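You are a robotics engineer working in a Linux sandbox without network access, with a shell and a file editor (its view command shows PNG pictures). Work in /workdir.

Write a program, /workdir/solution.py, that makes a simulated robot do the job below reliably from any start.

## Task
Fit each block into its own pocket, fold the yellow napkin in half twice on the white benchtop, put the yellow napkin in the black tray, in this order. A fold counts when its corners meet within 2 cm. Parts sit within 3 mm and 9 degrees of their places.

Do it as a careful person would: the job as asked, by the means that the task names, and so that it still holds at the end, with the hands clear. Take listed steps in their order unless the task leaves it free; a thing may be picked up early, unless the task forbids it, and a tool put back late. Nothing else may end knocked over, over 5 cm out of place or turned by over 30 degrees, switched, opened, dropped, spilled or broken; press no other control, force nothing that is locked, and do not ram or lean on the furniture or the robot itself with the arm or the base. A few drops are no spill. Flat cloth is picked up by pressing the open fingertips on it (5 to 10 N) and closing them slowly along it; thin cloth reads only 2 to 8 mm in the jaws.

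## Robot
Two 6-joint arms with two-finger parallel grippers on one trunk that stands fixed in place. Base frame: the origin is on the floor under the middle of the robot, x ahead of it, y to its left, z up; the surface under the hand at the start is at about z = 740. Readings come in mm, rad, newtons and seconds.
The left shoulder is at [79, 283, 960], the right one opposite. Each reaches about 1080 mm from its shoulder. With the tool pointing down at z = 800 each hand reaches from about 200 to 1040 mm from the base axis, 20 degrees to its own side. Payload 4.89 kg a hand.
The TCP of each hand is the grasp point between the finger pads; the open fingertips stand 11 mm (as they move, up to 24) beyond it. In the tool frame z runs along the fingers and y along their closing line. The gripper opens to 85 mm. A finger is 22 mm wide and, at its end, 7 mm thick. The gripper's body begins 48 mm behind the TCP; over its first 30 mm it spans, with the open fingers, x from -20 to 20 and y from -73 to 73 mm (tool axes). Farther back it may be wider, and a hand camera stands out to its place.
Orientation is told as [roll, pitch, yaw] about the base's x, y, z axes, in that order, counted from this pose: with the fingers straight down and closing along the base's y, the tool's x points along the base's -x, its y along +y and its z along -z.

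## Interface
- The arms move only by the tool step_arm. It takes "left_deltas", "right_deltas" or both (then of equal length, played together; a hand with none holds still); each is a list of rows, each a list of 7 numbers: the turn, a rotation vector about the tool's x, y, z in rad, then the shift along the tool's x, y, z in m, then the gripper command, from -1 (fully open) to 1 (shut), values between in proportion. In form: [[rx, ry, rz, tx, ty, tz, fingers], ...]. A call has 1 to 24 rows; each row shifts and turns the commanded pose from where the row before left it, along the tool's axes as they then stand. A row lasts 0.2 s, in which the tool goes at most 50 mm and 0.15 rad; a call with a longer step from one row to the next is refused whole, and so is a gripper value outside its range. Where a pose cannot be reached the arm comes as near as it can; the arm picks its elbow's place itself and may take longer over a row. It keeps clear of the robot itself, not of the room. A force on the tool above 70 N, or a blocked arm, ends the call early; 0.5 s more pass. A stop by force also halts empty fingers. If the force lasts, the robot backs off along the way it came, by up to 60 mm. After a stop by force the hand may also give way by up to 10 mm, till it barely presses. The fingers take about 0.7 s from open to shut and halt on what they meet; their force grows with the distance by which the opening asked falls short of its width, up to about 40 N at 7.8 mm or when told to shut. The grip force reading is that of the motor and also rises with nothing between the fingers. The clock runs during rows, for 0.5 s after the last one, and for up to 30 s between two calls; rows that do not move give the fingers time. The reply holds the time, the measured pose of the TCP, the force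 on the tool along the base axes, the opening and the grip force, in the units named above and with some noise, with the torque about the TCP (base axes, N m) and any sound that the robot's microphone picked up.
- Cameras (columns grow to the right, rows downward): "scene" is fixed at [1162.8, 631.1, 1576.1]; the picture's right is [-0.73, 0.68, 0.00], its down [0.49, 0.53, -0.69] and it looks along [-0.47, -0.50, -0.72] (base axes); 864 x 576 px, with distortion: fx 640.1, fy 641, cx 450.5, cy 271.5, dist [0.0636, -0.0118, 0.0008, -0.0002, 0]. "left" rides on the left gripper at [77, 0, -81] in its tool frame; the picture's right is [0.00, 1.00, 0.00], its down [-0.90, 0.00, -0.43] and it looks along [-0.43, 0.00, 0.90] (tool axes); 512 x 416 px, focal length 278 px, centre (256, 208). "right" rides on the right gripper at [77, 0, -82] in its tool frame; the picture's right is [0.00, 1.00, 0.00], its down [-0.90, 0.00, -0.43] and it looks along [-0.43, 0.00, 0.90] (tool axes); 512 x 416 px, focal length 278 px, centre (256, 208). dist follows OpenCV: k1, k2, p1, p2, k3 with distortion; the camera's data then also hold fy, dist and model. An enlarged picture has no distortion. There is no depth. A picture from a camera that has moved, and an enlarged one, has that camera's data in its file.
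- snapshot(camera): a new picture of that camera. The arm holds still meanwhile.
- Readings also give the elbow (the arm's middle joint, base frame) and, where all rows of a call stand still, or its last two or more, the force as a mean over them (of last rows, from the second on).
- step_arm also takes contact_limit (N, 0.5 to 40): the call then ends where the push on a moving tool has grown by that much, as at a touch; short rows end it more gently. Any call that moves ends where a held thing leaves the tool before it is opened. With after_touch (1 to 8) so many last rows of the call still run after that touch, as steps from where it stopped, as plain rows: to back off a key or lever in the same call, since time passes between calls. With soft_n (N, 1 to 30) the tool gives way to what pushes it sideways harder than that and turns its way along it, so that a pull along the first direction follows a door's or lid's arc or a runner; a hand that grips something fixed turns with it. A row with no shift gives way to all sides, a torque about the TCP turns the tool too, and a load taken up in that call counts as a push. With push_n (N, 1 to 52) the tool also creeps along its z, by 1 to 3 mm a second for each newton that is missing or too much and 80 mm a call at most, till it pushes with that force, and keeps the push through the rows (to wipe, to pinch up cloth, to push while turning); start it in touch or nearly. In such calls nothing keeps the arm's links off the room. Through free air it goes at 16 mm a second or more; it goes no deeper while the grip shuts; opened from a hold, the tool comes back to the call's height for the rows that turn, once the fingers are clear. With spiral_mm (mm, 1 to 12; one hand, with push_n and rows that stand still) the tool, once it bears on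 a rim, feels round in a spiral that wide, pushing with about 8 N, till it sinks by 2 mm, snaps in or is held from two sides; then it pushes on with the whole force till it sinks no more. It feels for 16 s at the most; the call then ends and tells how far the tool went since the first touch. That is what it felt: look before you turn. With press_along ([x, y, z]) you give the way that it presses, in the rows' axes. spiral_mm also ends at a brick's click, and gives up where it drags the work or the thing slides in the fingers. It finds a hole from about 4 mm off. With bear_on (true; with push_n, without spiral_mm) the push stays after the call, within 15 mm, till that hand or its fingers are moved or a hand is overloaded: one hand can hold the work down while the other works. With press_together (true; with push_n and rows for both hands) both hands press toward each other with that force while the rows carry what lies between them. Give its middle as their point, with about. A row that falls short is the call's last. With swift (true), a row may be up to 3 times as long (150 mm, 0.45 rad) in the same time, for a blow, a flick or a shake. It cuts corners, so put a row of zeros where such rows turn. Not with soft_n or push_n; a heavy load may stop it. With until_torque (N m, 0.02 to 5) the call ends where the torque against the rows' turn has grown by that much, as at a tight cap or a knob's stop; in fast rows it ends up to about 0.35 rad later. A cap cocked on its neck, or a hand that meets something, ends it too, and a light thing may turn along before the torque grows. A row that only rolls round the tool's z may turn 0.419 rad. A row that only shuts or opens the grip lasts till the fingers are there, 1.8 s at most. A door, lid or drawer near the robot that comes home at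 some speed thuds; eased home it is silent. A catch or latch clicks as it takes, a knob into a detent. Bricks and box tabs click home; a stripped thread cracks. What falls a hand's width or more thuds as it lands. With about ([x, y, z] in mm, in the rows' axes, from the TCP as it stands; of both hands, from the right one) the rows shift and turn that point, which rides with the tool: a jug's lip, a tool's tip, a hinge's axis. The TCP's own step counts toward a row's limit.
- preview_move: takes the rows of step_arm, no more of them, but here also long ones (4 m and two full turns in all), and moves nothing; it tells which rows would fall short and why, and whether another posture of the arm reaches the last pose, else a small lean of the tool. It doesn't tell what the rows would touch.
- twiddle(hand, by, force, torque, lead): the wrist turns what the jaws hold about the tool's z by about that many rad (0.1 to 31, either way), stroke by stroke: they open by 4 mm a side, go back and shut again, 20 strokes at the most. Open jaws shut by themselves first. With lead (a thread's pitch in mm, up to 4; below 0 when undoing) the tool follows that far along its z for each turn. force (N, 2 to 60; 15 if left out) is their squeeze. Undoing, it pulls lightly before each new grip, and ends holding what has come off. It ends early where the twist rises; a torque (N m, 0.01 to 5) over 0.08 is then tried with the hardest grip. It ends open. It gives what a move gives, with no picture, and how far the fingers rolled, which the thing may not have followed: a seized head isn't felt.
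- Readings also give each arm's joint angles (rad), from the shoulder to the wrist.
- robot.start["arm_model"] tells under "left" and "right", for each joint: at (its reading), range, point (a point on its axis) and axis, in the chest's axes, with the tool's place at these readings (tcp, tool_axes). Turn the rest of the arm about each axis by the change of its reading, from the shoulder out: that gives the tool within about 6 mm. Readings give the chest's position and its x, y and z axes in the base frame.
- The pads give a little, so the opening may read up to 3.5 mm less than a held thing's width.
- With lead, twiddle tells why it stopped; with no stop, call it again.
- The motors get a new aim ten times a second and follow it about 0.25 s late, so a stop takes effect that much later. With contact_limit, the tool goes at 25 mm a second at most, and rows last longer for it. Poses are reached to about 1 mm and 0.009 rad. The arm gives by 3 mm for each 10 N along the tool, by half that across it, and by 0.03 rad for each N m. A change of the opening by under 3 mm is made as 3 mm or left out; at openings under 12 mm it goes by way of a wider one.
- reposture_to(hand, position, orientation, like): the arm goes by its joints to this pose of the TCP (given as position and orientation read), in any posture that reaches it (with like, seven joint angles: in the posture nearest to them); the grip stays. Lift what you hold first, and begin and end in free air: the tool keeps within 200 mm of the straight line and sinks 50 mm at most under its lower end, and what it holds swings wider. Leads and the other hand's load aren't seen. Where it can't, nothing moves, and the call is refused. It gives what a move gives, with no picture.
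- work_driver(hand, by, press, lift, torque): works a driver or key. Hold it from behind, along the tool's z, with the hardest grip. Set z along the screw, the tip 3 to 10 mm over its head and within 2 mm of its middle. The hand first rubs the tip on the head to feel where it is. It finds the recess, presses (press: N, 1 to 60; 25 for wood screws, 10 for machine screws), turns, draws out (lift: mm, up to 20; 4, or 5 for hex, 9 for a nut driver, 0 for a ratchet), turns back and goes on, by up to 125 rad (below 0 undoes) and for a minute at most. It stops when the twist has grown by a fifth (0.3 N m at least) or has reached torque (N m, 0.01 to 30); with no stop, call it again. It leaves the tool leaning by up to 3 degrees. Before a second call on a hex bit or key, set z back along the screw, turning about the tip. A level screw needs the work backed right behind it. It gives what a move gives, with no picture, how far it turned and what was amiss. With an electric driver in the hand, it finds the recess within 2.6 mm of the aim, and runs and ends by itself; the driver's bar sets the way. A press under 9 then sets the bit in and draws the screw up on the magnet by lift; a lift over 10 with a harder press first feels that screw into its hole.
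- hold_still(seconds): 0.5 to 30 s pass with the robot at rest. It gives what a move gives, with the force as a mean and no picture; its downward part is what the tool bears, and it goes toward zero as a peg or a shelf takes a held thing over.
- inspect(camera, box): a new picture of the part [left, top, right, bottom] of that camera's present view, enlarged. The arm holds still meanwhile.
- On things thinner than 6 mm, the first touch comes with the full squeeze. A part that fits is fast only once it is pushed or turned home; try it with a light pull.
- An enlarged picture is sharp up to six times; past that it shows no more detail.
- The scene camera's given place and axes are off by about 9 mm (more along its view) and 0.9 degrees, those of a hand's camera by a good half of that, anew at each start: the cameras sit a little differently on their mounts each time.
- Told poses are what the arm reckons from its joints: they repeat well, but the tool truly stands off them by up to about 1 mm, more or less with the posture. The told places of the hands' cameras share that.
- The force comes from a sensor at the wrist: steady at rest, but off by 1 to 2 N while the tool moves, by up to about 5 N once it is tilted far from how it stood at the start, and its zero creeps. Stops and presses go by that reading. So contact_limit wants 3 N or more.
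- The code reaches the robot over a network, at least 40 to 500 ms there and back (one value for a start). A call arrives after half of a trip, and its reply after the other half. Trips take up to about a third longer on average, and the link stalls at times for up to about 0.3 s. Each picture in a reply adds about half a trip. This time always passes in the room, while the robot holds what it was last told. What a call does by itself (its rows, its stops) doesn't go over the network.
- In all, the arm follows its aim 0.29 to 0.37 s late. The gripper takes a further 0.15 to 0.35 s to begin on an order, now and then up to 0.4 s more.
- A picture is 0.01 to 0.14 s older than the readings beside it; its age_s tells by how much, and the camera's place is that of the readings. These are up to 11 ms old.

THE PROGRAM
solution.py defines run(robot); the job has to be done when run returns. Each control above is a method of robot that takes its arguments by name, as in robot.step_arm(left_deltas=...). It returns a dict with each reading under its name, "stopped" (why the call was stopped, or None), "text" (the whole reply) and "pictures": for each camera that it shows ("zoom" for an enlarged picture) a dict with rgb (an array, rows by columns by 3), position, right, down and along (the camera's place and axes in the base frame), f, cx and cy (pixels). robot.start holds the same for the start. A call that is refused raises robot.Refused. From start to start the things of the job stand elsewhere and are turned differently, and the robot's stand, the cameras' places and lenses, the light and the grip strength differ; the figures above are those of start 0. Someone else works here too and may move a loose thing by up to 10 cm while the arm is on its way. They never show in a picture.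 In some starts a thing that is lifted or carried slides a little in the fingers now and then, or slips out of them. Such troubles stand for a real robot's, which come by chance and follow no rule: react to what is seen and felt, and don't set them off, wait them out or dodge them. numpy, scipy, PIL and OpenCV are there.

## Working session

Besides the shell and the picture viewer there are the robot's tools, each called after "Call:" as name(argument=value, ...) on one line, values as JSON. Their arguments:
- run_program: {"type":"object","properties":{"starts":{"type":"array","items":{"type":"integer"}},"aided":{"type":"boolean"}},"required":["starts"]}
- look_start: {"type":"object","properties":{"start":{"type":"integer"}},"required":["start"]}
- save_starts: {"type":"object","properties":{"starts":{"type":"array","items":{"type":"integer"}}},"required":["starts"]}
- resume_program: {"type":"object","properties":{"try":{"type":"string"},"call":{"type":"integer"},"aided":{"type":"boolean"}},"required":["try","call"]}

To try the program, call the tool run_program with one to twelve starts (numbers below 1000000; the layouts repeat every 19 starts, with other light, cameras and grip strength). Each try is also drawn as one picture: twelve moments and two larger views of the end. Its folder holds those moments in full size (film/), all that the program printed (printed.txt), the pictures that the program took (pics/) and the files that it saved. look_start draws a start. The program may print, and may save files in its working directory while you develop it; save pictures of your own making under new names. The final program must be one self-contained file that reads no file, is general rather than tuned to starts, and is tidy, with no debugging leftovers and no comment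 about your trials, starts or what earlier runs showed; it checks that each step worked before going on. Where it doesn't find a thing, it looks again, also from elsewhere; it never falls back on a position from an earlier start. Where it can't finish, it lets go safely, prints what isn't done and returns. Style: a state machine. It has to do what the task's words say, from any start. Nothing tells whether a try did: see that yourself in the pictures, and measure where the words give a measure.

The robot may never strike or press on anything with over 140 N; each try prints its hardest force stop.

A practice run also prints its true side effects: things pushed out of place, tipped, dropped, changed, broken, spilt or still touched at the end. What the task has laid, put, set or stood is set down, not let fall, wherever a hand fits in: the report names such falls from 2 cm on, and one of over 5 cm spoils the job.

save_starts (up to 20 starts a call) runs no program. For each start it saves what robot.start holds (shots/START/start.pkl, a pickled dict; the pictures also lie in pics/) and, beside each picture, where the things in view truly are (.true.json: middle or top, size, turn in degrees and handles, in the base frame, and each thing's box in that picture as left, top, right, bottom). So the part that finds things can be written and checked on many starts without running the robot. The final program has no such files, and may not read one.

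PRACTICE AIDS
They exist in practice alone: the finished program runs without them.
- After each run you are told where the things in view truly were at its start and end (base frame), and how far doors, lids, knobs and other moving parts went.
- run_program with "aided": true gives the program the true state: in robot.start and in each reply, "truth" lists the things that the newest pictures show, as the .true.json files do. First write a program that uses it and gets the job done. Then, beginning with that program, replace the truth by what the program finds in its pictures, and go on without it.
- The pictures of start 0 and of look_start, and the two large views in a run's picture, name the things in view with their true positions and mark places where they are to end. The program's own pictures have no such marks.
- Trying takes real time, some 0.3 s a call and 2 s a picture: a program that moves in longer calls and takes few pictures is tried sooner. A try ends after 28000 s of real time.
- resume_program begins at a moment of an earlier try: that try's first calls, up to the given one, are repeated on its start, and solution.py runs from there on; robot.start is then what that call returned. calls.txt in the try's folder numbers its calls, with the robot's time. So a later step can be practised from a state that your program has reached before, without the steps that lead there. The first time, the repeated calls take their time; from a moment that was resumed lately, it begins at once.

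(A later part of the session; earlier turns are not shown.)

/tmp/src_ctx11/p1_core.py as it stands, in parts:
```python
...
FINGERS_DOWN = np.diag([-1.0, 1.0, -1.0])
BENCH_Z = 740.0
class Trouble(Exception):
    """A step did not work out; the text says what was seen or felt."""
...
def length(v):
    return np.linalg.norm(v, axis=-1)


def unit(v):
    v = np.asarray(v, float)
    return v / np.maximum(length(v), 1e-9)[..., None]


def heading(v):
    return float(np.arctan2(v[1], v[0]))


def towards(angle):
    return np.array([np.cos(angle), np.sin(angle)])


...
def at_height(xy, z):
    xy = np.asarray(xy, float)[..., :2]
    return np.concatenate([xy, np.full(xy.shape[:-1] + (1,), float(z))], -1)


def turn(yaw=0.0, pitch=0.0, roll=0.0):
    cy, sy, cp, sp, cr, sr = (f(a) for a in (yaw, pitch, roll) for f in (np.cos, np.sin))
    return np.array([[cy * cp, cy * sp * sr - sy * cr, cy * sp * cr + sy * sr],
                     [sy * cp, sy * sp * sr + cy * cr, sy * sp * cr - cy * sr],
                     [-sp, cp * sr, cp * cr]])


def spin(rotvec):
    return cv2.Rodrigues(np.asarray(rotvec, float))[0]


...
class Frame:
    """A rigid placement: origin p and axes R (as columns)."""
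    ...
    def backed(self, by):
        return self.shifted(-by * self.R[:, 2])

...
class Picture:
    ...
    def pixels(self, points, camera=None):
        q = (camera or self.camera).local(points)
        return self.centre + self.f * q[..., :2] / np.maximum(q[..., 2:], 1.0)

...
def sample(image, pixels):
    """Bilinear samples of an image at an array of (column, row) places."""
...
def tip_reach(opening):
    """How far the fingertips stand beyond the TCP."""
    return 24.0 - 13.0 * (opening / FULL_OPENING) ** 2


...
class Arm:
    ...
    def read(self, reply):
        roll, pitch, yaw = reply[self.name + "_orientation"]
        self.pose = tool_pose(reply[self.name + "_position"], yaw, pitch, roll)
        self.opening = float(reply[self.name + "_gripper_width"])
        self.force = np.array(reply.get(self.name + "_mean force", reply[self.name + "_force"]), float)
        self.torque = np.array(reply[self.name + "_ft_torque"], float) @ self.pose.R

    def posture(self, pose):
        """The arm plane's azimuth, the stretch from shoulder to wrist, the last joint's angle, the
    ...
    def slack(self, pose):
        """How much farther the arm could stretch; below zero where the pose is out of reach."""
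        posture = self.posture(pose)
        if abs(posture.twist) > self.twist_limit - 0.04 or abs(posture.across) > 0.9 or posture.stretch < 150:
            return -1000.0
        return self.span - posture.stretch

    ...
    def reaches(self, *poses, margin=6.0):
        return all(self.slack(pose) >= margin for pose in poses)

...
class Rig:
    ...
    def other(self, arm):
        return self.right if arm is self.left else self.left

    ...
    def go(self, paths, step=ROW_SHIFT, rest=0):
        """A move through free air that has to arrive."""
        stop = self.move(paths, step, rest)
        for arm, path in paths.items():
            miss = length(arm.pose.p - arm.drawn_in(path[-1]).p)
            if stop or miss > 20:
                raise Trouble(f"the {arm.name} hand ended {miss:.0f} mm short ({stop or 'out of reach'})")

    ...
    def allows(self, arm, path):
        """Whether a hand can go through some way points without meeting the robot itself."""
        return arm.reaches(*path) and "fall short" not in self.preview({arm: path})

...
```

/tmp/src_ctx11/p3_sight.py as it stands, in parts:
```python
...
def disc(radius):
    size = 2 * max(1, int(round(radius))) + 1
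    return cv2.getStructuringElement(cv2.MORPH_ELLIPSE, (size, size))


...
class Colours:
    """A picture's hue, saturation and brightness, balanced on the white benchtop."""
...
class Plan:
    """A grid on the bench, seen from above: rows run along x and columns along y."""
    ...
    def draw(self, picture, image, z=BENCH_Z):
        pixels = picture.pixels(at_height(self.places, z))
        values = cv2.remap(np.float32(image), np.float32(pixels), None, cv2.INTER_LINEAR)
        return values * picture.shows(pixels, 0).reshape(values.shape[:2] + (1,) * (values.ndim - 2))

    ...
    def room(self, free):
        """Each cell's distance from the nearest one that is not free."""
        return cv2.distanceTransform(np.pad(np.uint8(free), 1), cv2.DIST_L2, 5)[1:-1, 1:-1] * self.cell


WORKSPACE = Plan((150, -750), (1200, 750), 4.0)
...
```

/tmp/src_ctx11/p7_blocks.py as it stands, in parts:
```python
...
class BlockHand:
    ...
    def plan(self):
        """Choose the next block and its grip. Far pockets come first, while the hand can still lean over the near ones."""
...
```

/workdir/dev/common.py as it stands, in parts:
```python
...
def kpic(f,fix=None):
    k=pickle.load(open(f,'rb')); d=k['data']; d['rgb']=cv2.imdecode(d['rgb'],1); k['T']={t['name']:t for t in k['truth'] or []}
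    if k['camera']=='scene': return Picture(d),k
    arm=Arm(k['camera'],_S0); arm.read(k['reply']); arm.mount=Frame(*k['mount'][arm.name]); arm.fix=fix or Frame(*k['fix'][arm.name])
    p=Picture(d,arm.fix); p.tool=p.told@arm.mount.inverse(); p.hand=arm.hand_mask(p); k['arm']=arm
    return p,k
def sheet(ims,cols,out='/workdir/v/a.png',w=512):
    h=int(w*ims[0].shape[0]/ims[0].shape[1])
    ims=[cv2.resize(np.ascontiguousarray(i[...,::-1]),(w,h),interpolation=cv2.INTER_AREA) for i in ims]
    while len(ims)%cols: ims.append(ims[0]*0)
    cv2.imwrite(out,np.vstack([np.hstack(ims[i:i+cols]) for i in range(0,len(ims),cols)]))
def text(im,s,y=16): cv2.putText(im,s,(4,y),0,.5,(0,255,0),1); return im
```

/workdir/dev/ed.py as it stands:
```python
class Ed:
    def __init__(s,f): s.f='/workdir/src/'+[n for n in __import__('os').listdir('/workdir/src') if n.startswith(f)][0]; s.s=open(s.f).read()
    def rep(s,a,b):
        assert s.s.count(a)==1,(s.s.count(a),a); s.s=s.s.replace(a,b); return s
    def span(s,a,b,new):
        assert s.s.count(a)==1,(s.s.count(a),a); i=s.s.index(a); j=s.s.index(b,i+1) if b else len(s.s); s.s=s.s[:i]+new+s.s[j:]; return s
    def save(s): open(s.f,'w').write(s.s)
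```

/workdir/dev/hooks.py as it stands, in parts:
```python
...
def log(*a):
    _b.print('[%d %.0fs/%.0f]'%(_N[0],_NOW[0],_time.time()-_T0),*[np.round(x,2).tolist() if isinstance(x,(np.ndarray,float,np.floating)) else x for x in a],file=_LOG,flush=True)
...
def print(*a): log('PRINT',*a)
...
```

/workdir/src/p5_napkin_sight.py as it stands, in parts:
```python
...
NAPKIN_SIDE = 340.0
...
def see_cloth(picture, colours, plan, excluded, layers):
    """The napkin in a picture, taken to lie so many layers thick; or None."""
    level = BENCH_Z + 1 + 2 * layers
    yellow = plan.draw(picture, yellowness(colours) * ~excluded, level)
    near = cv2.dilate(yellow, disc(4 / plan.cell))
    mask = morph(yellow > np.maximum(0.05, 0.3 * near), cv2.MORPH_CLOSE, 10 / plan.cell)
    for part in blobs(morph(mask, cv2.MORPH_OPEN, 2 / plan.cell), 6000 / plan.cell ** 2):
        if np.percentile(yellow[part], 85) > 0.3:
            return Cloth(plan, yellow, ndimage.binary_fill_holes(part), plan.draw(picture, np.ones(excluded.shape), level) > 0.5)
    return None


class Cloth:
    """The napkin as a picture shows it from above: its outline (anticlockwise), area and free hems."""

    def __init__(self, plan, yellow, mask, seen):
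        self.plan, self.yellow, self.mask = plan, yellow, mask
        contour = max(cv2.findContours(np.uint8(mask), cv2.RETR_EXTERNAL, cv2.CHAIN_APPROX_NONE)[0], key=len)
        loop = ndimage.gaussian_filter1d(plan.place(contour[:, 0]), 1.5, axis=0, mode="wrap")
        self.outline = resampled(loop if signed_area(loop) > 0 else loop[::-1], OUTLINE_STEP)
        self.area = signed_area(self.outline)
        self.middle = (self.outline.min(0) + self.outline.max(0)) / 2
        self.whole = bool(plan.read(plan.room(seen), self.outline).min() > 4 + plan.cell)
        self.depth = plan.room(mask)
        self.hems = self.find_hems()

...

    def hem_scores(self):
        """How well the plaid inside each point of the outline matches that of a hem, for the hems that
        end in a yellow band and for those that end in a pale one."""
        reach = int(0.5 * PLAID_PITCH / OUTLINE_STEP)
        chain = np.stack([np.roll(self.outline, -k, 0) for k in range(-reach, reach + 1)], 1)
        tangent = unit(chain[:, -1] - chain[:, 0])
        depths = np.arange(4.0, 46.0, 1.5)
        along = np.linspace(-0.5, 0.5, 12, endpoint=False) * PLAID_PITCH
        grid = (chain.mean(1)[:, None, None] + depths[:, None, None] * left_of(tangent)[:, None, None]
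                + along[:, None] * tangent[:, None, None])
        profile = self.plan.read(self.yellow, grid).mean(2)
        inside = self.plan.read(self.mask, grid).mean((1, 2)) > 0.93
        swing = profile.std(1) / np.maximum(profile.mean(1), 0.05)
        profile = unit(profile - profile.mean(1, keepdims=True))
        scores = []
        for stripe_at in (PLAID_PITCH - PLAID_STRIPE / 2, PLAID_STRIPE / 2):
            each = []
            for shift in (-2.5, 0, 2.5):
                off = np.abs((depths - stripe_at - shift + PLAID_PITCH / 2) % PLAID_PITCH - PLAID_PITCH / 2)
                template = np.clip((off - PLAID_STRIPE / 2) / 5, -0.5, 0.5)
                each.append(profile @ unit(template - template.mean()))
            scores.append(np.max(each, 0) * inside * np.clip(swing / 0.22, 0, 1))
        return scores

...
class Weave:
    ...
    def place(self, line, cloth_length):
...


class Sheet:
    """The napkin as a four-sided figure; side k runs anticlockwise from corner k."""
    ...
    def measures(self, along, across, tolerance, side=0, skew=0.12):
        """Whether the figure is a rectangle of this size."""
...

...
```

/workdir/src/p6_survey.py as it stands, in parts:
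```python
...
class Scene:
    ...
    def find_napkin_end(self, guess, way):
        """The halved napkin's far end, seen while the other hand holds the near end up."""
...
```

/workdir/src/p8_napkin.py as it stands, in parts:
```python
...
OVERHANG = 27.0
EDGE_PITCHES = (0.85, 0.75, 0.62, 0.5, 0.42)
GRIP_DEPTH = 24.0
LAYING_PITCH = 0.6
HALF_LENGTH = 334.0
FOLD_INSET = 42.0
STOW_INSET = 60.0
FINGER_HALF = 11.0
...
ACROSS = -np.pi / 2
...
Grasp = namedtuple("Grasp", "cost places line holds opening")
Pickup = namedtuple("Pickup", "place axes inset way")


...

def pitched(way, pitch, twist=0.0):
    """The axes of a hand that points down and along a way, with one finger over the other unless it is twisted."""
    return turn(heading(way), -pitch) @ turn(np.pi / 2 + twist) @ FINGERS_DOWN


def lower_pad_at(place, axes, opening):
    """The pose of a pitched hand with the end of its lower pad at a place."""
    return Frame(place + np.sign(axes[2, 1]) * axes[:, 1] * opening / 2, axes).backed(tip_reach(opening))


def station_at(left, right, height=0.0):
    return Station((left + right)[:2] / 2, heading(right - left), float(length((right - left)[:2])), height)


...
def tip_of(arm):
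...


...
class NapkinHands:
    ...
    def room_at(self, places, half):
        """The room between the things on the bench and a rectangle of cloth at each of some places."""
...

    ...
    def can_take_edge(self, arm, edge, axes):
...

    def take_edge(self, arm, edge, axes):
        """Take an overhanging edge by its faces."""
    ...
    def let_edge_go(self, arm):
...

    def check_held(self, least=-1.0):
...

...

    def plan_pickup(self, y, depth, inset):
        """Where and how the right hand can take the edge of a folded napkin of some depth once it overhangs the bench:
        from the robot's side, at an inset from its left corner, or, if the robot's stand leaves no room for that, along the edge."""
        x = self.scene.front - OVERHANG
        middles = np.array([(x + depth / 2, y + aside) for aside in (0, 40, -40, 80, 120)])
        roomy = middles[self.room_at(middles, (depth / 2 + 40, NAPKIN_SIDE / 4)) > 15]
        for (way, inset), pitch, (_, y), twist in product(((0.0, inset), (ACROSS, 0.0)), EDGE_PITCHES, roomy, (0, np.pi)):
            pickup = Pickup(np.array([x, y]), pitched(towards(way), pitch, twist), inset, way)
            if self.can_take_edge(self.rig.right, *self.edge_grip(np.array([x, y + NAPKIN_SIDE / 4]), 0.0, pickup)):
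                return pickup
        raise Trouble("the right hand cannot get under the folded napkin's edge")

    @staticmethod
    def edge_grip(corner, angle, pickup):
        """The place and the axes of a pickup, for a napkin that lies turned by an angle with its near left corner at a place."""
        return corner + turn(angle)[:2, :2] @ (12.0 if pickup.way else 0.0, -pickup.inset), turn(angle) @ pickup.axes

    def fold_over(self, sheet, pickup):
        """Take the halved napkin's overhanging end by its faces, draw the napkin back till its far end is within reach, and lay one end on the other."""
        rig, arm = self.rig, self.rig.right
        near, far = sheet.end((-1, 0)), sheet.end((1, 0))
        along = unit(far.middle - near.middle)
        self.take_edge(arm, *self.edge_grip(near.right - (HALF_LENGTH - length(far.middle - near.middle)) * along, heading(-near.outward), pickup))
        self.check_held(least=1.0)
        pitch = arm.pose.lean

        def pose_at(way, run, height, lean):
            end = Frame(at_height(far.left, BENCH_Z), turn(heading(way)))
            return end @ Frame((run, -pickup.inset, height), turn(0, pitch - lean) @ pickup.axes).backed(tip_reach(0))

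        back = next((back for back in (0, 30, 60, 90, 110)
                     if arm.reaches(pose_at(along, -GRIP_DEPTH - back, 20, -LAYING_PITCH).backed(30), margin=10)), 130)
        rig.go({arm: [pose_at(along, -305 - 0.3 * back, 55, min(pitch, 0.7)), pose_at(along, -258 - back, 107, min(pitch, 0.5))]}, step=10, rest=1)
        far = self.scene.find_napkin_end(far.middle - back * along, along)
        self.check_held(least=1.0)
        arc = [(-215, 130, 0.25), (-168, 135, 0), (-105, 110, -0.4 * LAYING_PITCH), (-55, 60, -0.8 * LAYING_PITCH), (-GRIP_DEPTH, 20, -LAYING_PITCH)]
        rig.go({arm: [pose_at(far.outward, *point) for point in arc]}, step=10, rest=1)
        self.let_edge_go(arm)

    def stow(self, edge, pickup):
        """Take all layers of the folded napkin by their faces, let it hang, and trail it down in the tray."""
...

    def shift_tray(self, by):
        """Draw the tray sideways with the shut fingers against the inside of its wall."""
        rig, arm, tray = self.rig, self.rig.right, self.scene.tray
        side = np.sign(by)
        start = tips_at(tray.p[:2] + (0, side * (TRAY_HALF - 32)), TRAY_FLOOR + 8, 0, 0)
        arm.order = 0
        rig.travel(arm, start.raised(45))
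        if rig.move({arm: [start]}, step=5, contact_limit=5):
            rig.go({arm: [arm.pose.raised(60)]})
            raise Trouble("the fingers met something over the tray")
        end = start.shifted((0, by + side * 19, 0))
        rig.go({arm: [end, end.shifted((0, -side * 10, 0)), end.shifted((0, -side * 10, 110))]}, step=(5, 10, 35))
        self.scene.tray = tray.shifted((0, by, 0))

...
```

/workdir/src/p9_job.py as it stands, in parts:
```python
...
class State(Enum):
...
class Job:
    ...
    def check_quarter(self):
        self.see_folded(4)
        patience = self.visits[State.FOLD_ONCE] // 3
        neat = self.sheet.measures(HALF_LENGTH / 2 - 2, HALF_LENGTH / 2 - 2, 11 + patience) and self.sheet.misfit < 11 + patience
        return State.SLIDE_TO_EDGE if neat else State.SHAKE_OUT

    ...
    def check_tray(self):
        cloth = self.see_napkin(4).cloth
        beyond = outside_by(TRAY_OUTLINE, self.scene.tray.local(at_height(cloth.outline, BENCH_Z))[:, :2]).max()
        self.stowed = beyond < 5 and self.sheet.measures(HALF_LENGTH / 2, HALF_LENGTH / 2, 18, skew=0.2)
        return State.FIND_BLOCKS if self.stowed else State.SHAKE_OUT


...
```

Call:
resume_program(try="049_start15", call=386, aided=true)

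```text
start 15: the program ran to its end; ended at 948 s after 90 calls; force stops 0; side effects: none; picture: runs/080_start15/film.png
truly, at the start (base frame, mm): block board middle [955.0, 77.0, 750.0], turned 40.0 degrees; square block middle [925.0, 253.0, 761.0], turned 166.0 degrees; round block middle [708.0, 32.0, 761.0], turned -103.0 degrees; hexagonal block middle [652.0, -49.0, 761.0], turned -45.0 degrees; triangular block middle [817.0, 362.0, 761.0], turned 133.0 degrees; oblong block middle [677.0, 112.0, 761.0], turned -30.0 degrees; half-round block middle [810.0, 13.0, 761.0], turned -86.0 degrees; pentagonal block middle [741.0, 303.0, 761.0], turned 18.0 degrees; oval block middle [792.0, 108.0, 761.0], turned -159.0 degrees; trapezoid block middle [647.0, 395.0, 761.0], turned -75.0 degrees; yellow napkin middle [818.0, -199.0, 760.0], its own corners [[808.0, -108.0, 741.0], [742.0, -179.0, 741.0], [819.0, -292.0, 741.0], [905.0, -139.0, 741.0]], 27% lying open; white benchtop top [925.0, -150.0, 740.0], turned -90.0 degrees; kit tray top [770.0, -485.0, 744.0], turned -90.0 degrees; black tray middle [770.0, -485.0, 755.0], turned -90.0 degrees
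truly, at the end (base frame, mm): block board middle [955.0, 77.0, 750.0], turned 40.0 degrees; square block middle [877.0, 84.0, 768.0], turned 129.0 degrees; round block middle [919.0, 119.0, 768.0], turned -95.0 degrees; hexagonal block middle [962.0, 155.0, 768.0], turned -21.0 degrees; triangular block middle [910.0, 37.0, 768.0], turned 160.0 degrees; oblong block middle [955.0, 77.0, 768.0], turned 39.0 degrees; half-round block middle [997.0, 114.0, 768.0], turned 40.0 degrees; pentagonal block middle [948.0, 0.0, 768.0], turned -33.0 degrees; oval block middle [990.0, 34.0, 768.0], turned -141.0 degrees; trapezoid block middle [1034.0, 69.0, 768.0], turned 40.0 degrees; yellow napkin middle [764.0, -473.0, 747.0], its own corners [[680.0, -404.0, 745.0], [674.0, -404.0, 745.0], [682.0, -404.0, 747.0], [678.0, -408.0, 747.0]], 26% lying open; white benchtop top [925.0, -150.0, 740.0], turned -90.0 degrees; kit tray top [771.0, -483.0, 744.0], turned -90.0 degrees
```

```bash
cd /workdir; for r in 079 080; do grep -E "begin|VARIANT|PRINT|GAPS|CLOTH|FACES|TRAY|CRASH|ERR" runs/${r}_start15/log.txt | tail -n +6 | cut -c1-170; grep -E "begin|VARIANT" runs/${r}_start15/log.txt; done; python3 dev/sh.py 6 300 79_15,80_15 t3,s_check_q,s_check_t
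```

```text
[21 799s/59] GAPS fold_twice [9, 323, 323, 323, 323, 17] MAX 323 
[26 816s/74] FACES right 1.9 pitch 0.85
[47 852s/150] CLOTH area 0.23 sides [164, 160, 162, 162] misfit 3 hems [(167, 2), (160, 2), (160, 2), (157, 2)]
[47 852s/150] GAPS check_quarter [6, 1, 7, 7, 5, 7] MAX 8 [[0, 6, 0], [0, -1, 1], [-3, 5, 5]]
[65 894s/192] CLOTH area 0.23 sides [163, 164, 161, 159] misfit 3 hems [(165, 2), (162, 2), (160, 2), (135, 1)]
[65 894s/192] GAPS stow [13, 11, 15, 8, 5, 7] MAX 15 [[-12, 0, 6], [-5, 0, 10], [-11, -4, 10]]
[70 911s/208] FACES right 3.0 pitch 0.85
[82 940s/275] CLOTH area 0.25 sides [166, 169, 172, 169] misfit 6 hems [(170, 2), (167, 2), (157, 1), (152, 2)]
[82 940s/275] TRAY [[-94, 80], [-75, -85], [93, -68], [73, 103]] [[-96, 80, 5], [-78, -81, 6], [87, -65, 5], [69, 101, 5]]
[82 940s/275] GAPS check_tray [6, 3, 3, 9, 7, 3] MAX 9 [[-6, 0, 0], [3, 1, 2], [1, -2, 3]]
[86 948s/280] PRINT Done.
[0 0s/1] VARIANT 46.0
[0 0s/4] begin 02:49:59
[21 798s/54] GAPS fold_twice [8, 327, 327, 327, 327, 18] MAX 327 
[26 814s/71] FACES right 1.9 pitch 0.85
[47 850s/165] CLOTH area 0.23 sides [165, 162, 162, 162] misfit 3 hems [(167, 2), (160, 2), (160, 2), (160, 2)]
[47 850s/165] GAPS check_quarter [6, 1, 7, 7, 4, 8] MAX 9 [[-1, 6, 0], [1, -1, 1], [-3, 6, 4]]
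[65 894s/211] CLOTH area 0.23 sides [165, 163, 160, 158] misfit 3 hems [(162, 2), (160, 2), (140, 1), (137, 1)]
[65 894s/211] GAPS stow [11, 10, 14, 6, 4, 7] MAX 14 [[-11, -1, 4], [-6, 0, 8], [-12, -4, 7]]
[70 910s/230] FACES right 3.0 pitch 0.85
[82 940s/316] CLOTH area 0.24 sides [166, 167, 170, 167] misfit 5 hems [(170, 2), (170, 2), (160, 2), (100, 1)]
[82 940s/316] TRAY [[-95, 77], [-74, -88], [91, -67], [69, 101]] [[-97, 79, 5], [-77, -81, 7], [88, -63, 6], [68, 102, 6]]
[82 940s/316] GAPS check_tray [6, 2, 4, 8, 6, 5] MAX 8 [[-6, 0, 0], [2, 0, 2], [-2, -4, 2]]
[86 948s/321] PRINT Done.
[0 0s/1] VARIANT 47.0
[0 0s/3] begin 02:55:19
```

View /workdir/v/a.png

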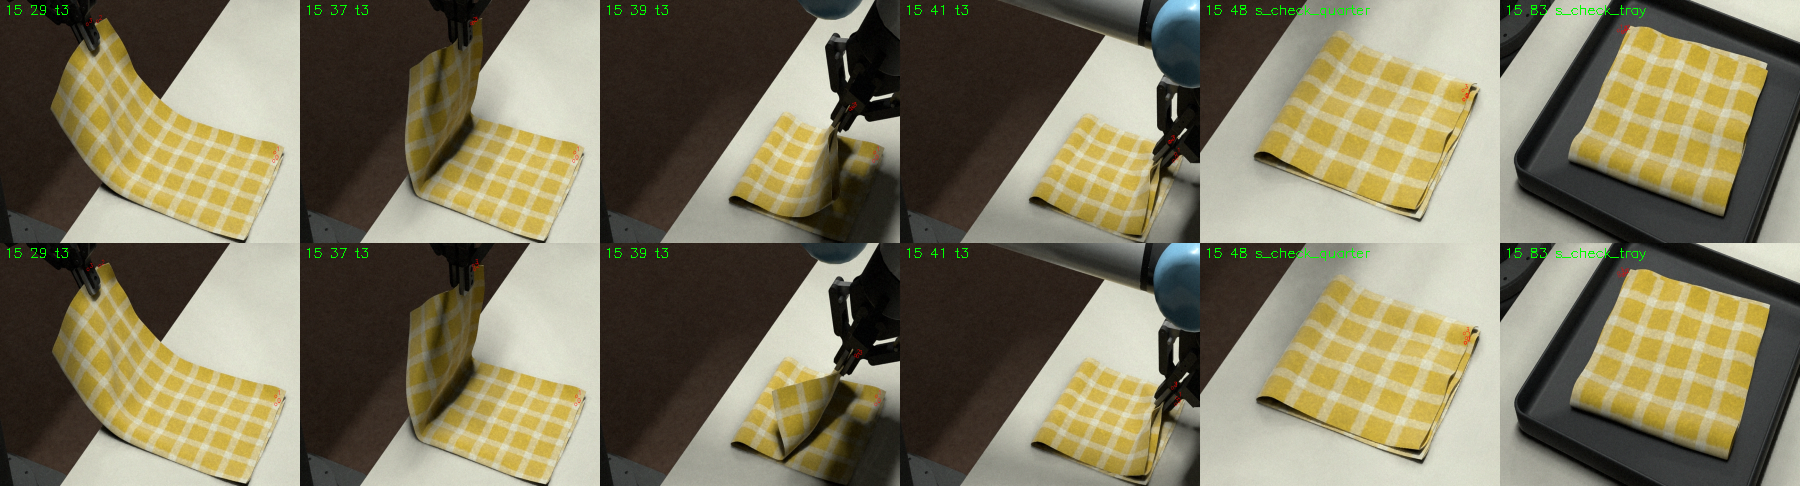

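```bash
cd /workdir && cat dev/common.py | head -40; grep -n "class Colours" -A32 src/p3_sight.py; grep -n "class Plan" -A36 src/p3_sight.py
```

```text
import json,pickle,glob,sys,os,time
for _f in sorted(glob.glob('/workdir/src/p*.py')): exec(compile(open(_f).read(),_f,'exec'))
def start(i):
    T={}
    for c in ['left','right','scene']:
        for t in json.load(open(f'/workdir/shots/{i}/pics/000_{c}.true.json'))['things']: T[t['name']]=t
    return pickle.load(open(f'/workdir/shots/{i}/start.pkl','rb')),T
def tblock(sh,t):
    R=turn(np.radians(t['yaw'])); c=(sh.section.max(0)+sh.section.min(0))/2
    return Frame(np.array(t['centre'])-R@at_height(c,0),R)
def tboard(t): return Frame(at_height(t['centre'],760),turn(np.radians(t['yaw'])))
_S0=start(0)[0]
def kpic(f,fix=None):
    k=pickle.load(open(f,'rb')); d=k['data']; d['rgb']=cv2.imdecode(d['rgb'],1); k['T']={t['name']:t for t in k['truth'] or []}
    if k['camera']=='scene': return Picture(d),k
    arm=Arm(k['camera'],_S0); arm.read(k['reply']); arm.mount=Frame(*k['mount'][arm.name]); arm.fix=fix or Frame(*k['fix'][arm.name])
    p=Picture(d,arm.fix); p.tool=p.told@arm.mount.inverse(); p.hand=arm.hand_mask(p); k['arm']=arm
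    return p,k
def sheet(ims,cols,out='/workdir/v/a.png',w=512):
    h=int(w*ims[0].shape[0]/ims[0].shape[1])
    ims=[cv2.resize(np.ascontiguousarray(i[...,::-1]),(w,h),interpolation=cv2.INTER_AREA) for i in ims]
    while len(ims)%cols: ims.append(ims[0]*0)
    cv2.imwrite(out,np.vstack([np.hstack(ims[i:i+cols]) for i in range(0,len(ims),cols)]))
def text(im,s,y=16): cv2.putText(im,s,(4,y),0,.5,(0,255,0),1); return im
34:class Colours:
35-    """A picture's hue, saturation and brightness, balanced on the white benchtop."""
36-
37-    def __init__(self, picture, tint):
38-        smooth = cv2.GaussianBlur(np.float32(picture.rgb), (0, 0), 0.9)
39-        rgb = smooth / np.float32(tint) + 1.5
40-        plain = (hue_and_saturation(rgb)[1] < 0.1) & (rgb.min(2) > 0.6 * np.percentile(rgb.min(2), 97))
41-        if plain.mean() > 0.15:
42-            own = np.median(rgb[plain], 0)
43-            rgb = rgb / (own / own.mean())
44-        self.hue, self.saturation = hue_and_saturation(rgb)
45-        self.bright = np.float32(rgb.mean(2))
46-        self.free = ~picture.hand
47-
48-    def near(self, hue, spread, least):
49-        return (np.abs((self.hue - hue + 180) % 360 - 180) < spread) & (self.saturation > least) & self.free
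50-
51-    def wood(self):
52-        return self.near(31, 11, 0.17) & (self.saturation < 0.47)
53-
54-    def bench(self):
55-        return (self.saturation < 0.13) & (self.bright > 0.3 * np.percentile(self.bright, 95)) & self.free
56-
57-    def darker(self, ratio, radius):
58-        """Grey pixels darker than their surroundings."""
59-        size = 2 * int(radius) + 1
60-        around = cv2.morphologyEx(self.bright, cv2.MORPH_CLOSE, np.ones((size, size), np.uint8))
61-        return (self.bright < ratio * around) & (self.saturation < 0.16) & self.free
62-
63-    def of_block(self, shape, radius, leniency=2):
64-        """Pixels of a block's colour, judged strictly (0) to leniently (2)."""
65-        if shape.colour is None:
66-            return self.darker((0.3, 0.48, 0.68)[leniency], radius)
221:class Plan:
222-    """A grid on the bench, seen from above: rows run along x and columns along y."""
223-
224-    def __init__(self, low, high, cell):
225-        self.low, self.cell = np.array(low, float), cell
226-        self.places = np.stack(np.meshgrid(*(np.arange(a, b, cell) for a, b in zip(low, high)), indexing="ij"), -1)
227-
228-    def draw(self, picture, image, z=BENCH_Z):
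229-        pixels = picture.pixels(at_height(self.places, z))
230-        values = cv2.remap(np.float32(image), np.float32(pixels), None, cv2.INTER_LINEAR)
231-        return values * picture.shows(pixels, 0).reshape(values.shape[:2] + (1,) * (values.ndim - 2))
232-
233-    def index(self, places):
234-        """(column, row) of places."""
235-        return ((np.asarray(places, float)[..., :2] - self.low) / self.cell)[..., ::-1]
236-
237-    def place(self, indices):
238-        return self.low + self.cell * np.asarray(indices, float)[..., ::-1]
239-
240-    def read(self, values, places):
241-        return sample(np.float32(values), self.index(places))
242-
243-    def fill(self, polygon):
244-        mask = np.zeros(self.places.shape[:2], np.uint8)
245-        return cv2.fillPoly(mask, [np.int32(np.round(self.index(polygon) * 8))], 1, shift=3) > 0
246-
247-    def room(self, free):
248-        """Each cell's distance from the nearest one that is not free."""
249-        return cv2.distanceTransform(np.pad(np.uint8(free), 1), cv2.DIST_L2, 5)[1:-1, 1:-1] * self.cell
250-
251-
252-WORKSPACE = Plan((150, -750), (1200, 750), 4.0)
253-
254-
255-def spot_board(picture, colours):
256-    """The board's rough frame, from the grid of its nine colours in wood; None if it isn't in view."""
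257-    top = BENCH_Z + BOARD_HEIGHT
```

```bash
cd /workdir && cat > dev/q1.py <<'E'
exec(open('dev/common.py').read())
import re
def shade(p,C,sh,inset=14):
    red=C.bright/(1-C.saturation*0.42)   # about the red channel
    red=np.float32(cv2.GaussianBlur(np.float32(p.rgb[...,0]),(0,0),0.9))
    u=np.linspace(0,1,60); a,b,c,d=sh.corners
    f=inset/length(sh.sides[:2]); U,V=np.meshgrid(f[0]+u*(1-2*f[0]),f[1]+u*(1-2*f[1])); U=U[...,None];V=V[...,None]
    P=(a*(1-U)+b*U)*(1-V)+(d*(1-U)+c*U)*V
    R=sample(red,p.pixels(at_height(P,749))); Y=sh.cloth.plan.read(sh.cloth.yellow,P)
    R=R/np.median(R)
    dip=(cv2.morphologyEx(R,cv2.MORPH_CLOSE,np.ones((9,9),np.uint8))-R)
    Y=Y/np.percentile(Y,85); r=Y-Y.mean(0)-Y.mean(1)[:,None]+Y.mean()
    res=np.sqrt(cv2.blur(r*r,(14,14))).max()
    return R,Y,np.percentile(R,1),np.percentile(dip,99),res
ims=[]
for run in sys.argv[1].split(','):
  for d in sorted(glob.glob(f'runs/{int(run):03d}_start*')):
    L=open(d+'/log.txt').read().split('\n')
    for l in L:
        m=re.match(r'\[(\d+) .*GAPS (check_quarter|stow|check_tray) .*MAX (\d+)',l)
        if not m: continue
        n=int(m[1]); p,k=kpic(f'{d}/k/{n:03d}.pkl'); C=Colours(p,k['tint']); z=np.zeros(p.hand.shape,bool)
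        c0=see_cloth(p,C,WORKSPACE,z,4); c=see_cloth(p,C,Plan(c0.middle-150,c0.middle+150,1.25),z,4); sh=Sheet(c)
        R,Y,a,b,res=shade(p,C,sh)
        ok=sh.measures(165,165,14) and sh.misfit<12
        print(d[5:],n,m[2],m[3],'ok' if ok else '--',np.int32(length(sh.sides)).tolist(),'mis %.0f low %.2f dip %.2f res %.2f'%(sh.misfit,a,b,res))
        if ok:
            im=np.uint8(np.clip(np.hstack([R*170,Y*170]),0,255)); im=cv2.cvtColor(cv2.resize(im,None,fx=2,fy=2),cv2.COLOR_GRAY2RGB); text(im,f'{d[5:8]} {d[14:]} {n} g{m[3]}'); ims.append(im)
sheet(ims,6,w=240)
E
python3 dev/q1.py 75,77,78,79
```

```text
075_start57 327 check_quarter 138 -- [223, 160, 211, 216] mis 50 low 0.68 dip 0.23 res 0.56
075_start58 326 check_quarter 51 -- [156, 159, 196, 187] mis 28 low 0.64 dip 0.10 res 0.47
075_start59 642 check_quarter 21 ok [165, 163, 168, 175] mis 11 low 0.62 dip 0.30 res 0.44
075_start59 659 stow 23 ok [173, 162, 162, 171] mis 11 low 0.60 dip 0.23 res 0.43
075_start59 677 check_tray 18 ok [171, 168, 167, 174] mis 9 low 0.69 dip 0.20 res 0.47
075_start61 539 check_quarter 19 ok [168, 164, 161, 173] mis 3 low 0.67 dip 0.16 res 0.47
075_start61 555 stow 19 ok [164, 163, 163, 175] mis 5 low 0.77 dip 0.17 res 0.46
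075_start61 573 check_tray 17 ok [165, 169, 176, 173] mis 5 low 0.72 dip 0.14 res 0.24
075_start63 451 check_quarter 149 -- [280, 154, 151, 280] mis 86 low 0.48 dip 0.37 res 0.52
075_start67 300 check_quarter 256 -- [230, 312, 149, 254] mis 89 low 0.60 dip 0.28 res 0.42
075_start69 455 check_quarter 62 -- [204, 149, 164, 198] mis 31 low 0.64 dip 0.15 res 0.50
075_start70 496 check_quarter 27 -- [147, 157, 161, 174] mis 9 low 0.62 dip 0.10 res 0.28
075_start71 439 check_quarter 28 ok [161, 160, 167, 164] mis 7 low 0.68 dip 0.10 res 0.35
075_start71 454 stow 30 ok [164, 160, 161, 169] mis 5 low 0.66 dip 0.10 res 0.35
075_start71 467 stow 31 ok [163, 160, 158, 171] mis 5 low 0.69 dip 0.10 res 0.33
075_start71 485 check_tray 32 -- [163, 165, 180, 171] mis 18 low 0.44 dip 0.57 res 0.37
075_start73 502 check_quarter 19 ok [165, 161, 153, 176] mis 8 low 0.70 dip 0.24 res 0.37
075_start73 515 stow 19 -- [179, 160, 159, 158] mis 13 low 0.69 dip 0.22 res 0.38
075_start73 533 check_tray 16 ok [169, 164, 163, 175] mis 8 low 0.68 dip 0.37 res 0.46
077_start15 44 check_quarter 11 ok [163, 166, 160, 163] mis 4 low 0.90 dip 0.11 res 0.30
078_start15 39 check_quarter 124 ok [162, 160, 158, 165] mis 3 low 0.65 dip 0.37 res 0.38
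078_start15 57 stow 128 ok [165, 163, 160, 161] mis 3 low 0.57 dip 0.35 res 0.38
078_start15 74 check_tray 176 -- [190, 170, 159, 209] mis 27 low 0.25 dip 0.75 res 0.58
079_start15 47 check_quarter 8 ok [164, 160, 162, 161] mis 4 low 0.84 dip 0.08 res 0.23
079_start15 65 stow 15 ok [162, 164, 162, 159] mis 3 low 0.75 dip 0.10 res 0.20
079_start15 82 check_tray 9 ok [166, 169, 172, 169] mis 6 low 0.92 dip 0.08 res 0.23
```

View /workdir/v/a.png

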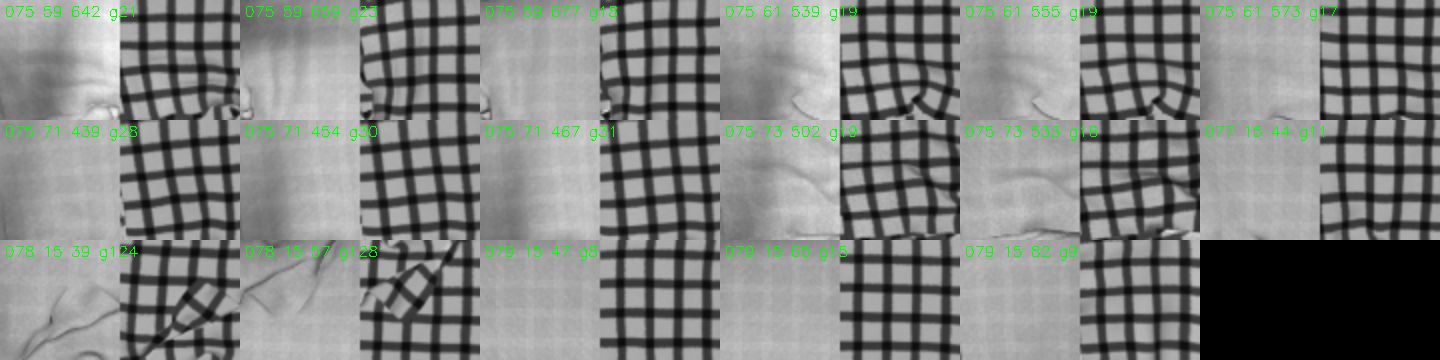

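```bash
cd /workdir && cat > /tmp/e1.py <<'E'
exec(open('dev/ed.py').read())
e=Ed('p3')
e.rep('''        self.bright = np.float32(rgb.mean(2))
''','''        self.bright, self.red = np.float32(rgb.mean(2)), rgb[..., 0]
''')
e.save()
e=Ed('p5')
e.rep('''            return Cloth(plan, yellow, ndimage.binary_fill_holes(part), plan.draw(picture, np.ones(excluded.shape), level) > 0.5)''',
'''            return Cloth(plan, yellow, plan.draw(picture, colours.red, level), ndimage.binary_fill_holes(part))''')
e.rep('''    """The napkin as a picture shows it from above: its outline (anticlockwise), area and free hems."""

    def __init__(self, plan, yellow, mask, seen):
        self.plan, self.yellow, self.mask = plan, yellow, mask''','''    """The napkin as a picture shows it from above: its outline (anticlockwise), area and free hems.
    The plaid shows in `yellow` and the shading in `red`, which is zero where the picture shows nothing."""

    def __init__(self, plan, yellow, red, mask):
        self.plan, self.yellow, self.red, self.mask = plan, yellow, red, mask''')
e.rep('plan.room(seen)','plan.room(red > 0)')
e.rep('''    def hem_scores(self):''','''    def furrows(self):
        """The area of the dark lines that flaps and pleats draw on the cloth."""
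        dark = self.red < 0.8 * cv2.morphologyEx(self.red, cv2.MORPH_CLOSE, disc(10 / self.plan.cell))
        return (dark & (self.depth > 20)).sum() * self.plan.cell ** 2

    def hem_scores(self):''')
e.save()
e=Ed('p8')
e.rep('''Pickup = namedtuple("Pickup", "place axes inset way")
''','')
e.rep('FOLD_INSET = 42.0','FOLD_INSET = 50.0')
e.rep('''def station_at(left''','''class Pickup:
    """How a hand takes the overhanging edge of a folded napkin. `place` is the middle of that edge, `way` the
    heading of the fingers, and `grip` the place of their tips, counted from the edge's left corner."""

    def __init__(self, place, way, grip, pitch, twist):
        self.place, self.way, self.grip, self.pitch = np.array(place), way, np.array(grip), pitch
        self.axes = turn(way, -pitch) @ turn(np.pi / 2 + twist) @ FINGERS_DOWN

    def entry(self, corner, angle=0.0):
        """Where the fingers go under the cloth, and their axes, if the napkin lies turned by an angle with its left corner at a place."""
        return corner + turn(angle)[:2, :2] @ (self.grip - GRIP_DEPTH * towards(self.way)), turn(angle) @ self.axes

    def folding(self, end, run, height, share):
        """The hand's pose on its way to the left corner of the napkin's far end, with a share of the turning over done."""
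        over = spin(-share * np.pi * self.axes[:, 2]) if self.way else turn(0, share * (self.pitch + LAYING_PITCH))
        return end @ Frame((run - self.grip[0], self.grip[1], height), over @ self.axes).backed(tip_reach(0))


def station_at(left''')
e.span('def pitched(way','def lower_pad_at','')
e.span('    def plan_pickup(self','    def shift_tray(self','''    def plan_pickup(self, y, depth, inset):
        """Where and how the right hand can take the edge of a folded napkin of some depth once it overhangs the bench:
        from the robot's side, at an inset from its left corner, or, if the robot's stand leaves no room for that, along the edge."""
        arm, x = self.rig.right, self.scene.front - OVERHANG
        middles = np.array([(x + depth / 2, y + aside) for aside in (0, 40, -40, 80, -80, 120)])
        roomy = middles[self.room_at(middles, (depth / 2 + 40, NAPKIN_SIDE / 4)) > 15]
        grips = (0.0, (GRIP_DEPTH, -inset)), (ACROSS, (FINGER_HALF + 1, -GRIP_DEPTH))
        for (way, grip), pitch, (_, y), twist in product(grips, EDGE_PITCHES, roomy, (0, np.pi)):
            pickup, corner = Pickup((x, y), way, grip, pitch, twist), np.array([x, y + NAPKIN_SIDE / 4])
            end = Frame(at_height(corner, BENCH_Z))
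            twists = [arm.posture(pickup.folding(end, 200 * share, 100, share)).twist for share in np.linspace(0, 1, 7)]
            if np.abs(np.unwrap(twists)).max() < arm.twist_limit - 0.1 and self.can_take_edge(arm, *pickup.entry(corner)):
                return pickup
        raise Trouble("the right hand cannot get under the folded napkin's edge")

    def fold_over(self, sheet, pickup):
        """Take the halved napkin's overhanging end by its faces, draw the napkin back till its far end is within reach, and lay one end on the other."""
        rig, arm = self.rig, self.rig.right
        near, far = sheet.end((-1, 0)), sheet.end((1, 0))
        along = unit(far.middle - near.middle)
        drooping = HALF_LENGTH - length(far.middle - near.middle)
        self.take_edge(arm, *pickup.entry(near.right - drooping * along, heading(-near.outward)))
        self.check_held(least=1.0)
        end = Frame(at_height(far.left, BENCH_Z), turn(heading(along)))
        back = next((back for back in (0, 30, 60, 90, 110) if arm.reaches(pickup.folding(end, -back, 20, 1).backed(30), margin=10)), 130)
        rig.go({arm: [pickup.folding(end, -281 - 0.3 * back, 55, 0.1), pickup.folding(end, -234 - back, 107, 0.25)]}, step=10, rest=1)
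        far = self.scene.find_napkin_end(far.middle - back * along, along)
        self.check_held(least=1.0)
        end = Frame(at_height(far.left, BENCH_Z), turn(heading(far.outward)))
        arc = (-191, 130, 0.42), (-144, 135, 0.58), (-81, 110, 0.75), (-31, 60, 0.92), (0, 20, 1)
        rig.go({arm: [pickup.folding(end, *point) for point in arc]}, step=10, rest=1)
        self.let_edge_go(arm)

    def stow(self, edge, pickup):
        """Take all layers of the folded napkin by their faces, let it hang, and trail it down in the tray."""
        rig, arm = self.rig, self.rig.right
        self.take_edge(arm, *pickup.entry(edge.right, heading(-edge.outward)))
        self.check_held(least=2.0)
        slant, pitch = pickup.way / 2, pickup.pitch
        half, aside = NAPKIN_SIDE / 4 / np.cos(slant), 0.0 if slant else NAPKIN_SIDE / 4 + pickup.grip[1]

        def pose_at(origin, run, height, lean):
            return origin @ Frame((run, aside, height), turn(0, pitch - lean) @ turn(-slant) @ pickup.axes).backed(tip_reach(0))

        here = Frame(at_height(tip_of(arm), BENCH_Z) - (0, aside, 0), turn(slant))
        rig.go({arm: [pose_at(here, 12, 80, min(pitch, 0.6)), pose_at(here, 60, 2 * half + 35, 0.3)]}, step=12)
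        path = [(half + 15, 2 * half + 35, 0.3), (half + 5, 2 * half - 10, 0.3), (0.45 * half, 1.45 * half, 0.45),
                (60 - half, 55, 0.6), (27 - half, 20, 0.6)]
        for quarters in (0, 1, -1, 2):
            poses = [pose_at(self.scene.tray @ Frame((0, 0, 0), turn(slant + quarters * np.pi / 2)), *point) for point in path]
            if rig.allows(arm, poses + [poses[-1].backed(30)]):
                rig.go({arm: poses[:2]}, step=20, rest=2)
                self.check_held(least=2.0)
                rig.go({arm: poses[2:]}, step=10, rest=1)
                self.let_edge_go(arm)
                return
        raise Trouble("the right hand cannot lay the napkin in the tray")

''')
e.save()
e=Ed('p9')
e.rep('''        return State.SLIDE_TO_EDGE if neat else State.SHAKE_OUT''','''        return State.SLIDE_TO_EDGE if neat and self.sheet.cloth.furrows() < 150 else State.SHAKE_OUT''')
e.rep('''        self.stowed = beyond < 5 and self.sheet''','''        self.stowed = beyond < 5 and cloth.furrows() < 150 and self.sheet''')
e.save()
E
python3 /tmp/e1.py; sed -i "s/res %.2f'%(sh.misfit,a,b,res))/res %.2f fur %.0f'%(sh.misfit,a,b,res,c.furrows()))/" dev/q1.py; python3 dev/q1.py 75,77,78,79,80 | grep ' ok ' | cut -d' ' -f1-4,10,11,18-; cat dev/lay.py; grep -n "pitched\|ANY_LEAN" src/*.py
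```

```text
075_start59 642 check_quarter 21 mis 11 fur 120
075_start59 659 stow 23 mis 11 fur 69
075_start59 677 check_tray 18 mis 9 fur 69
075_start61 539 check_quarter 19 mis 3 fur 59
075_start61 555 stow 19 mis 5 fur 72
075_start61 573 check_tray 17 mis 5 fur 9
075_start71 439 check_quarter 28 mis 7 fur 5
075_start71 454 stow 30 mis 5 fur 0
075_start71 467 stow 31 mis 5 fur 0
075_start73 502 check_quarter 19 mis 8 fur 86
075_start73 533 check_tray 16 mis 8 fur 380
077_start15 44 check_quarter 11 mis 4 fur 0
078_start15 39 check_quarter 124 mis 3 fur 602
078_start15 57 stow 128 mis 3 fur 548
079_start15 47 check_quarter 8 mis 4 fur 0
079_start15 65 stow 15 mis 3 fur 0
079_start15 82 check_tray 9 mis 6 fur 0
080_start15 47 check_quarter 9 mis 4 fur 0
080_start15 65 stow 14 mis 3 fur 0
080_start15 82 check_tray 8 mis 5 fur 0
exec(open('dev/common.py').read())
exec(''.join(open(f).read() for f in sorted(glob.glob('src/p[6-9]*.py'))))
import pickle,json
for k in range(19):
    st=pickle.load(open(f'shots/{k}/start.pkl','rb'))
    class R: start=st
    T={}
    for f in glob.glob(f'shots/{k}/**/*.true.json',recursive=True):
        j=json.load(open(f))
        for t in (j if isinstance(j,list) else j.get('things',j.get('truth',[]))): T[t['name']]=t
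    job=Job(R); S,H=job.scene,job.napkin_hands; b=T['block board']; tr=(T.get('kit tray') or T['black tray']); tp=tr.get('top') or tr['centre']
    S.board=Frame([*b['centre'][:2],760],turn(np.radians(b['yaw']))); S.tray=Frame([*tp[:2],740]); S.front=tp[0]-195; S.seated=set(SHAPES)
    room=H.lane()[1]
    if room<8: S.tray=S.tray.shifted((0,-min(42.0,2*(16-room)),0))
    m,room=H.lane(); p=H.turning_place(m); r=length(p-S.obstacles()[:,:2]).min()-187
    g=H.plan_fold(m+(0,150),m-(0,150))
    mids=np.array([(S.front+140,m[1]+a) for a in (0,40,-40,80,120)])
    print(k,'front',S.front,'lane',m[1],'room %.0f'%room,'turn',(p-(S.front,0)).tolist(),'room %.0f'%r,'fold',g and round(g.cost,2),'ys',mids[H.room_at(mids,(207,85))>15][:,1].tolist())
src/p8_napkin.py:22:ANY_LEAN = (0.0, 0.2, -0.2, 0.38, -0.38, 0.52, -0.55)
src/p8_napkin.py:38:    """The pose of a pitched hand with the end of its lower pad at a place."""
src/p8_napkin.py:274:        """The opening with which a pitched hand goes under an edge that overhangs the bench and raises it, and the places of its lower pad."""
src/p8_napkin.py:378:            grasp = self.plan_grasp(places, checked, SPREAD_OPENING, (0, 0.4, -0.4, 0.8, -0.8), ANY_LEAN)
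src/p8_napkin.py:405:            grasp = self.plan_grasp(places, [station_at(left, right, 99), station_at(left, right)], 0.0, (0, 0.8, -0.8, 1.57, -1.57), ANY_LEAN)
src/p8_napkin.py:544:            options = self.hold_options(arm, place, ACROSS, stations, SPREAD_OPENING, (0, 0.8, -0.8, 1.57), ANY_LEAN[:5])
```

```bash
cd /workdir && cat >> dev/lay.py <<'E'
    if k in (5,8,0,13):
        arm=job.rig.right
        for way,grip in ((0.0,(24,-50)),(ACROSS,(12,-24))):
            for pitch in (0.85,0.5):
                for tw in (0,np.pi):
                    pk=Pickup((S.front-27,m[1]),way,grip,pitch,tw); end=Frame((S.front-27,m[1]+85,740))
                    print('   ',round(way,1),pitch,round(tw),np.round(np.unwrap([arm.posture(pk.folding(end,200*s,100,s)).twist for s in np.linspace(0,1,7)]),1).tolist(),[int(arm.slack(pk.folding(end,334*s,20,s))) for s in (0,1)])
E
python3 dev/lay.py | grep -A8 -E "^(0|5|8) "
```

```text
0 front 575.0 lane -76.0 room 10 turn [190.0, -72.0] room -5 fold 0.0 ys [-76.0, -36.0, -116.0, 4.0]
    0.0 0.85 0 [1.1, 1.1, 1.1, 1.2, 1.2, 1.3, 1.3] [438, -115]
    0.0 0.85 3 [-2.1, -2.1, -2.0, -2.0, -1.9, -1.9, -1.8] [438, -115]
    0.0 0.5 0 [1.1, 1.1, 1.1, 1.2, 1.2, 1.3, 1.3] [419, -115]
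    0.0 0.5 3 [-2.1, -2.0, -2.0, -2.0, -1.9, -1.9, -1.8] [419, -115]
    -1.6 0.85 0 [-0.9, -0.4, 0.2, 0.7, 1.3, 1.8, 2.4] [137, -97]
    -1.6 0.85 3 [2.2, 2.8, 3.3, 3.9, 4.4, 5.0, 5.5] [137, -97]
    -1.6 0.5 0 [-0.7, -0.2, 0.4, 0.9, 1.5, 2.0, 2.6] [206, -47]
    -1.6 0.5 3 [2.4, 3.0, 3.5, 4.1, 4.6, 5.2, 5.7] [206, -47]
--
5 front 225.0 lane 0.0 room 40 turn [190.0, 0.0] room 42 fold 0.0 ys [0.0, 40.0, -40.0, 80.0, 120.0]
    0.0 0.85 0 [0.2, 0.3, 0.5, 0.7, 0.8, 0.9, 1.1] [471, 158]
    0.0 0.85 3 [-3.0, -2.8, -2.6, -2.5, -2.3, -2.2, -2.1] [471, 158]
    0.0 0.5 0 [0.3, 0.5, 0.6, 0.7, 0.9, 1.0, 1.1] [480, 158]
    0.0 0.5 3 [-2.8, -2.7, -2.5, -2.4, -2.3, -2.2, -2.1] [480, 158]
    -1.6 0.85 0 [-1.3, -0.8, -0.2, 0.4, 0.9, 1.5, 2.0] [204, 82]
    -1.6 0.85 3 [1.8, 2.4, 2.9, 3.5, 4.0, 4.6, 5.2] [204, 82]
    -1.6 0.5 0 [-1.2, -0.6, -0.1, 0.5, 1.1, 1.6, 2.2] [293, 156]
    -1.6 0.5 3 [1.9, 2.5, 3.1, 3.6, 4.2, 4.8, 5.3] [293, 156]
--
8 front 275.0 lane -154.0 room 30 turn [190.0, -156.0] room 22 fold 0.0 ys [-154.0, -114.0, -194.0, -74.0]
    0.0 0.85 0 [0.5, 0.7, 0.9, 1.0, 1.1, 1.2, 1.3] [629, 193]
    0.0 0.85 3 [-2.7, -2.4, -2.3, -2.1, -2.0, -1.9, -1.8] [629, 193]
    0.0 0.5 0 [0.6, 0.8, 1.0, 1.1, 1.2, 1.3, 1.3] [641, 193]
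    0.0 0.5 3 [-2.5, -2.3, -2.2, -2.1, -2.0, -1.9, -1.8] [641, 193]
    -1.6 0.85 0 [-1.2, -0.6, -0.0, 0.5, 1.1, 1.6, 2.2] [348, 178]
    -1.6 0.85 3 [2.0, 2.5, 3.1, 3.7, 4.2, 4.8, 5.3] [348, 178]
    -1.6 0.5 0 [-1.0, -0.4, 0.2, 0.7, 1.3, 1.9, 2.4] [433, 240]
    -1.6 0.5 3 [2.2, 2.7, 3.3, 3.9, 4.4, 5.0, 5.6] [433, 240]
```

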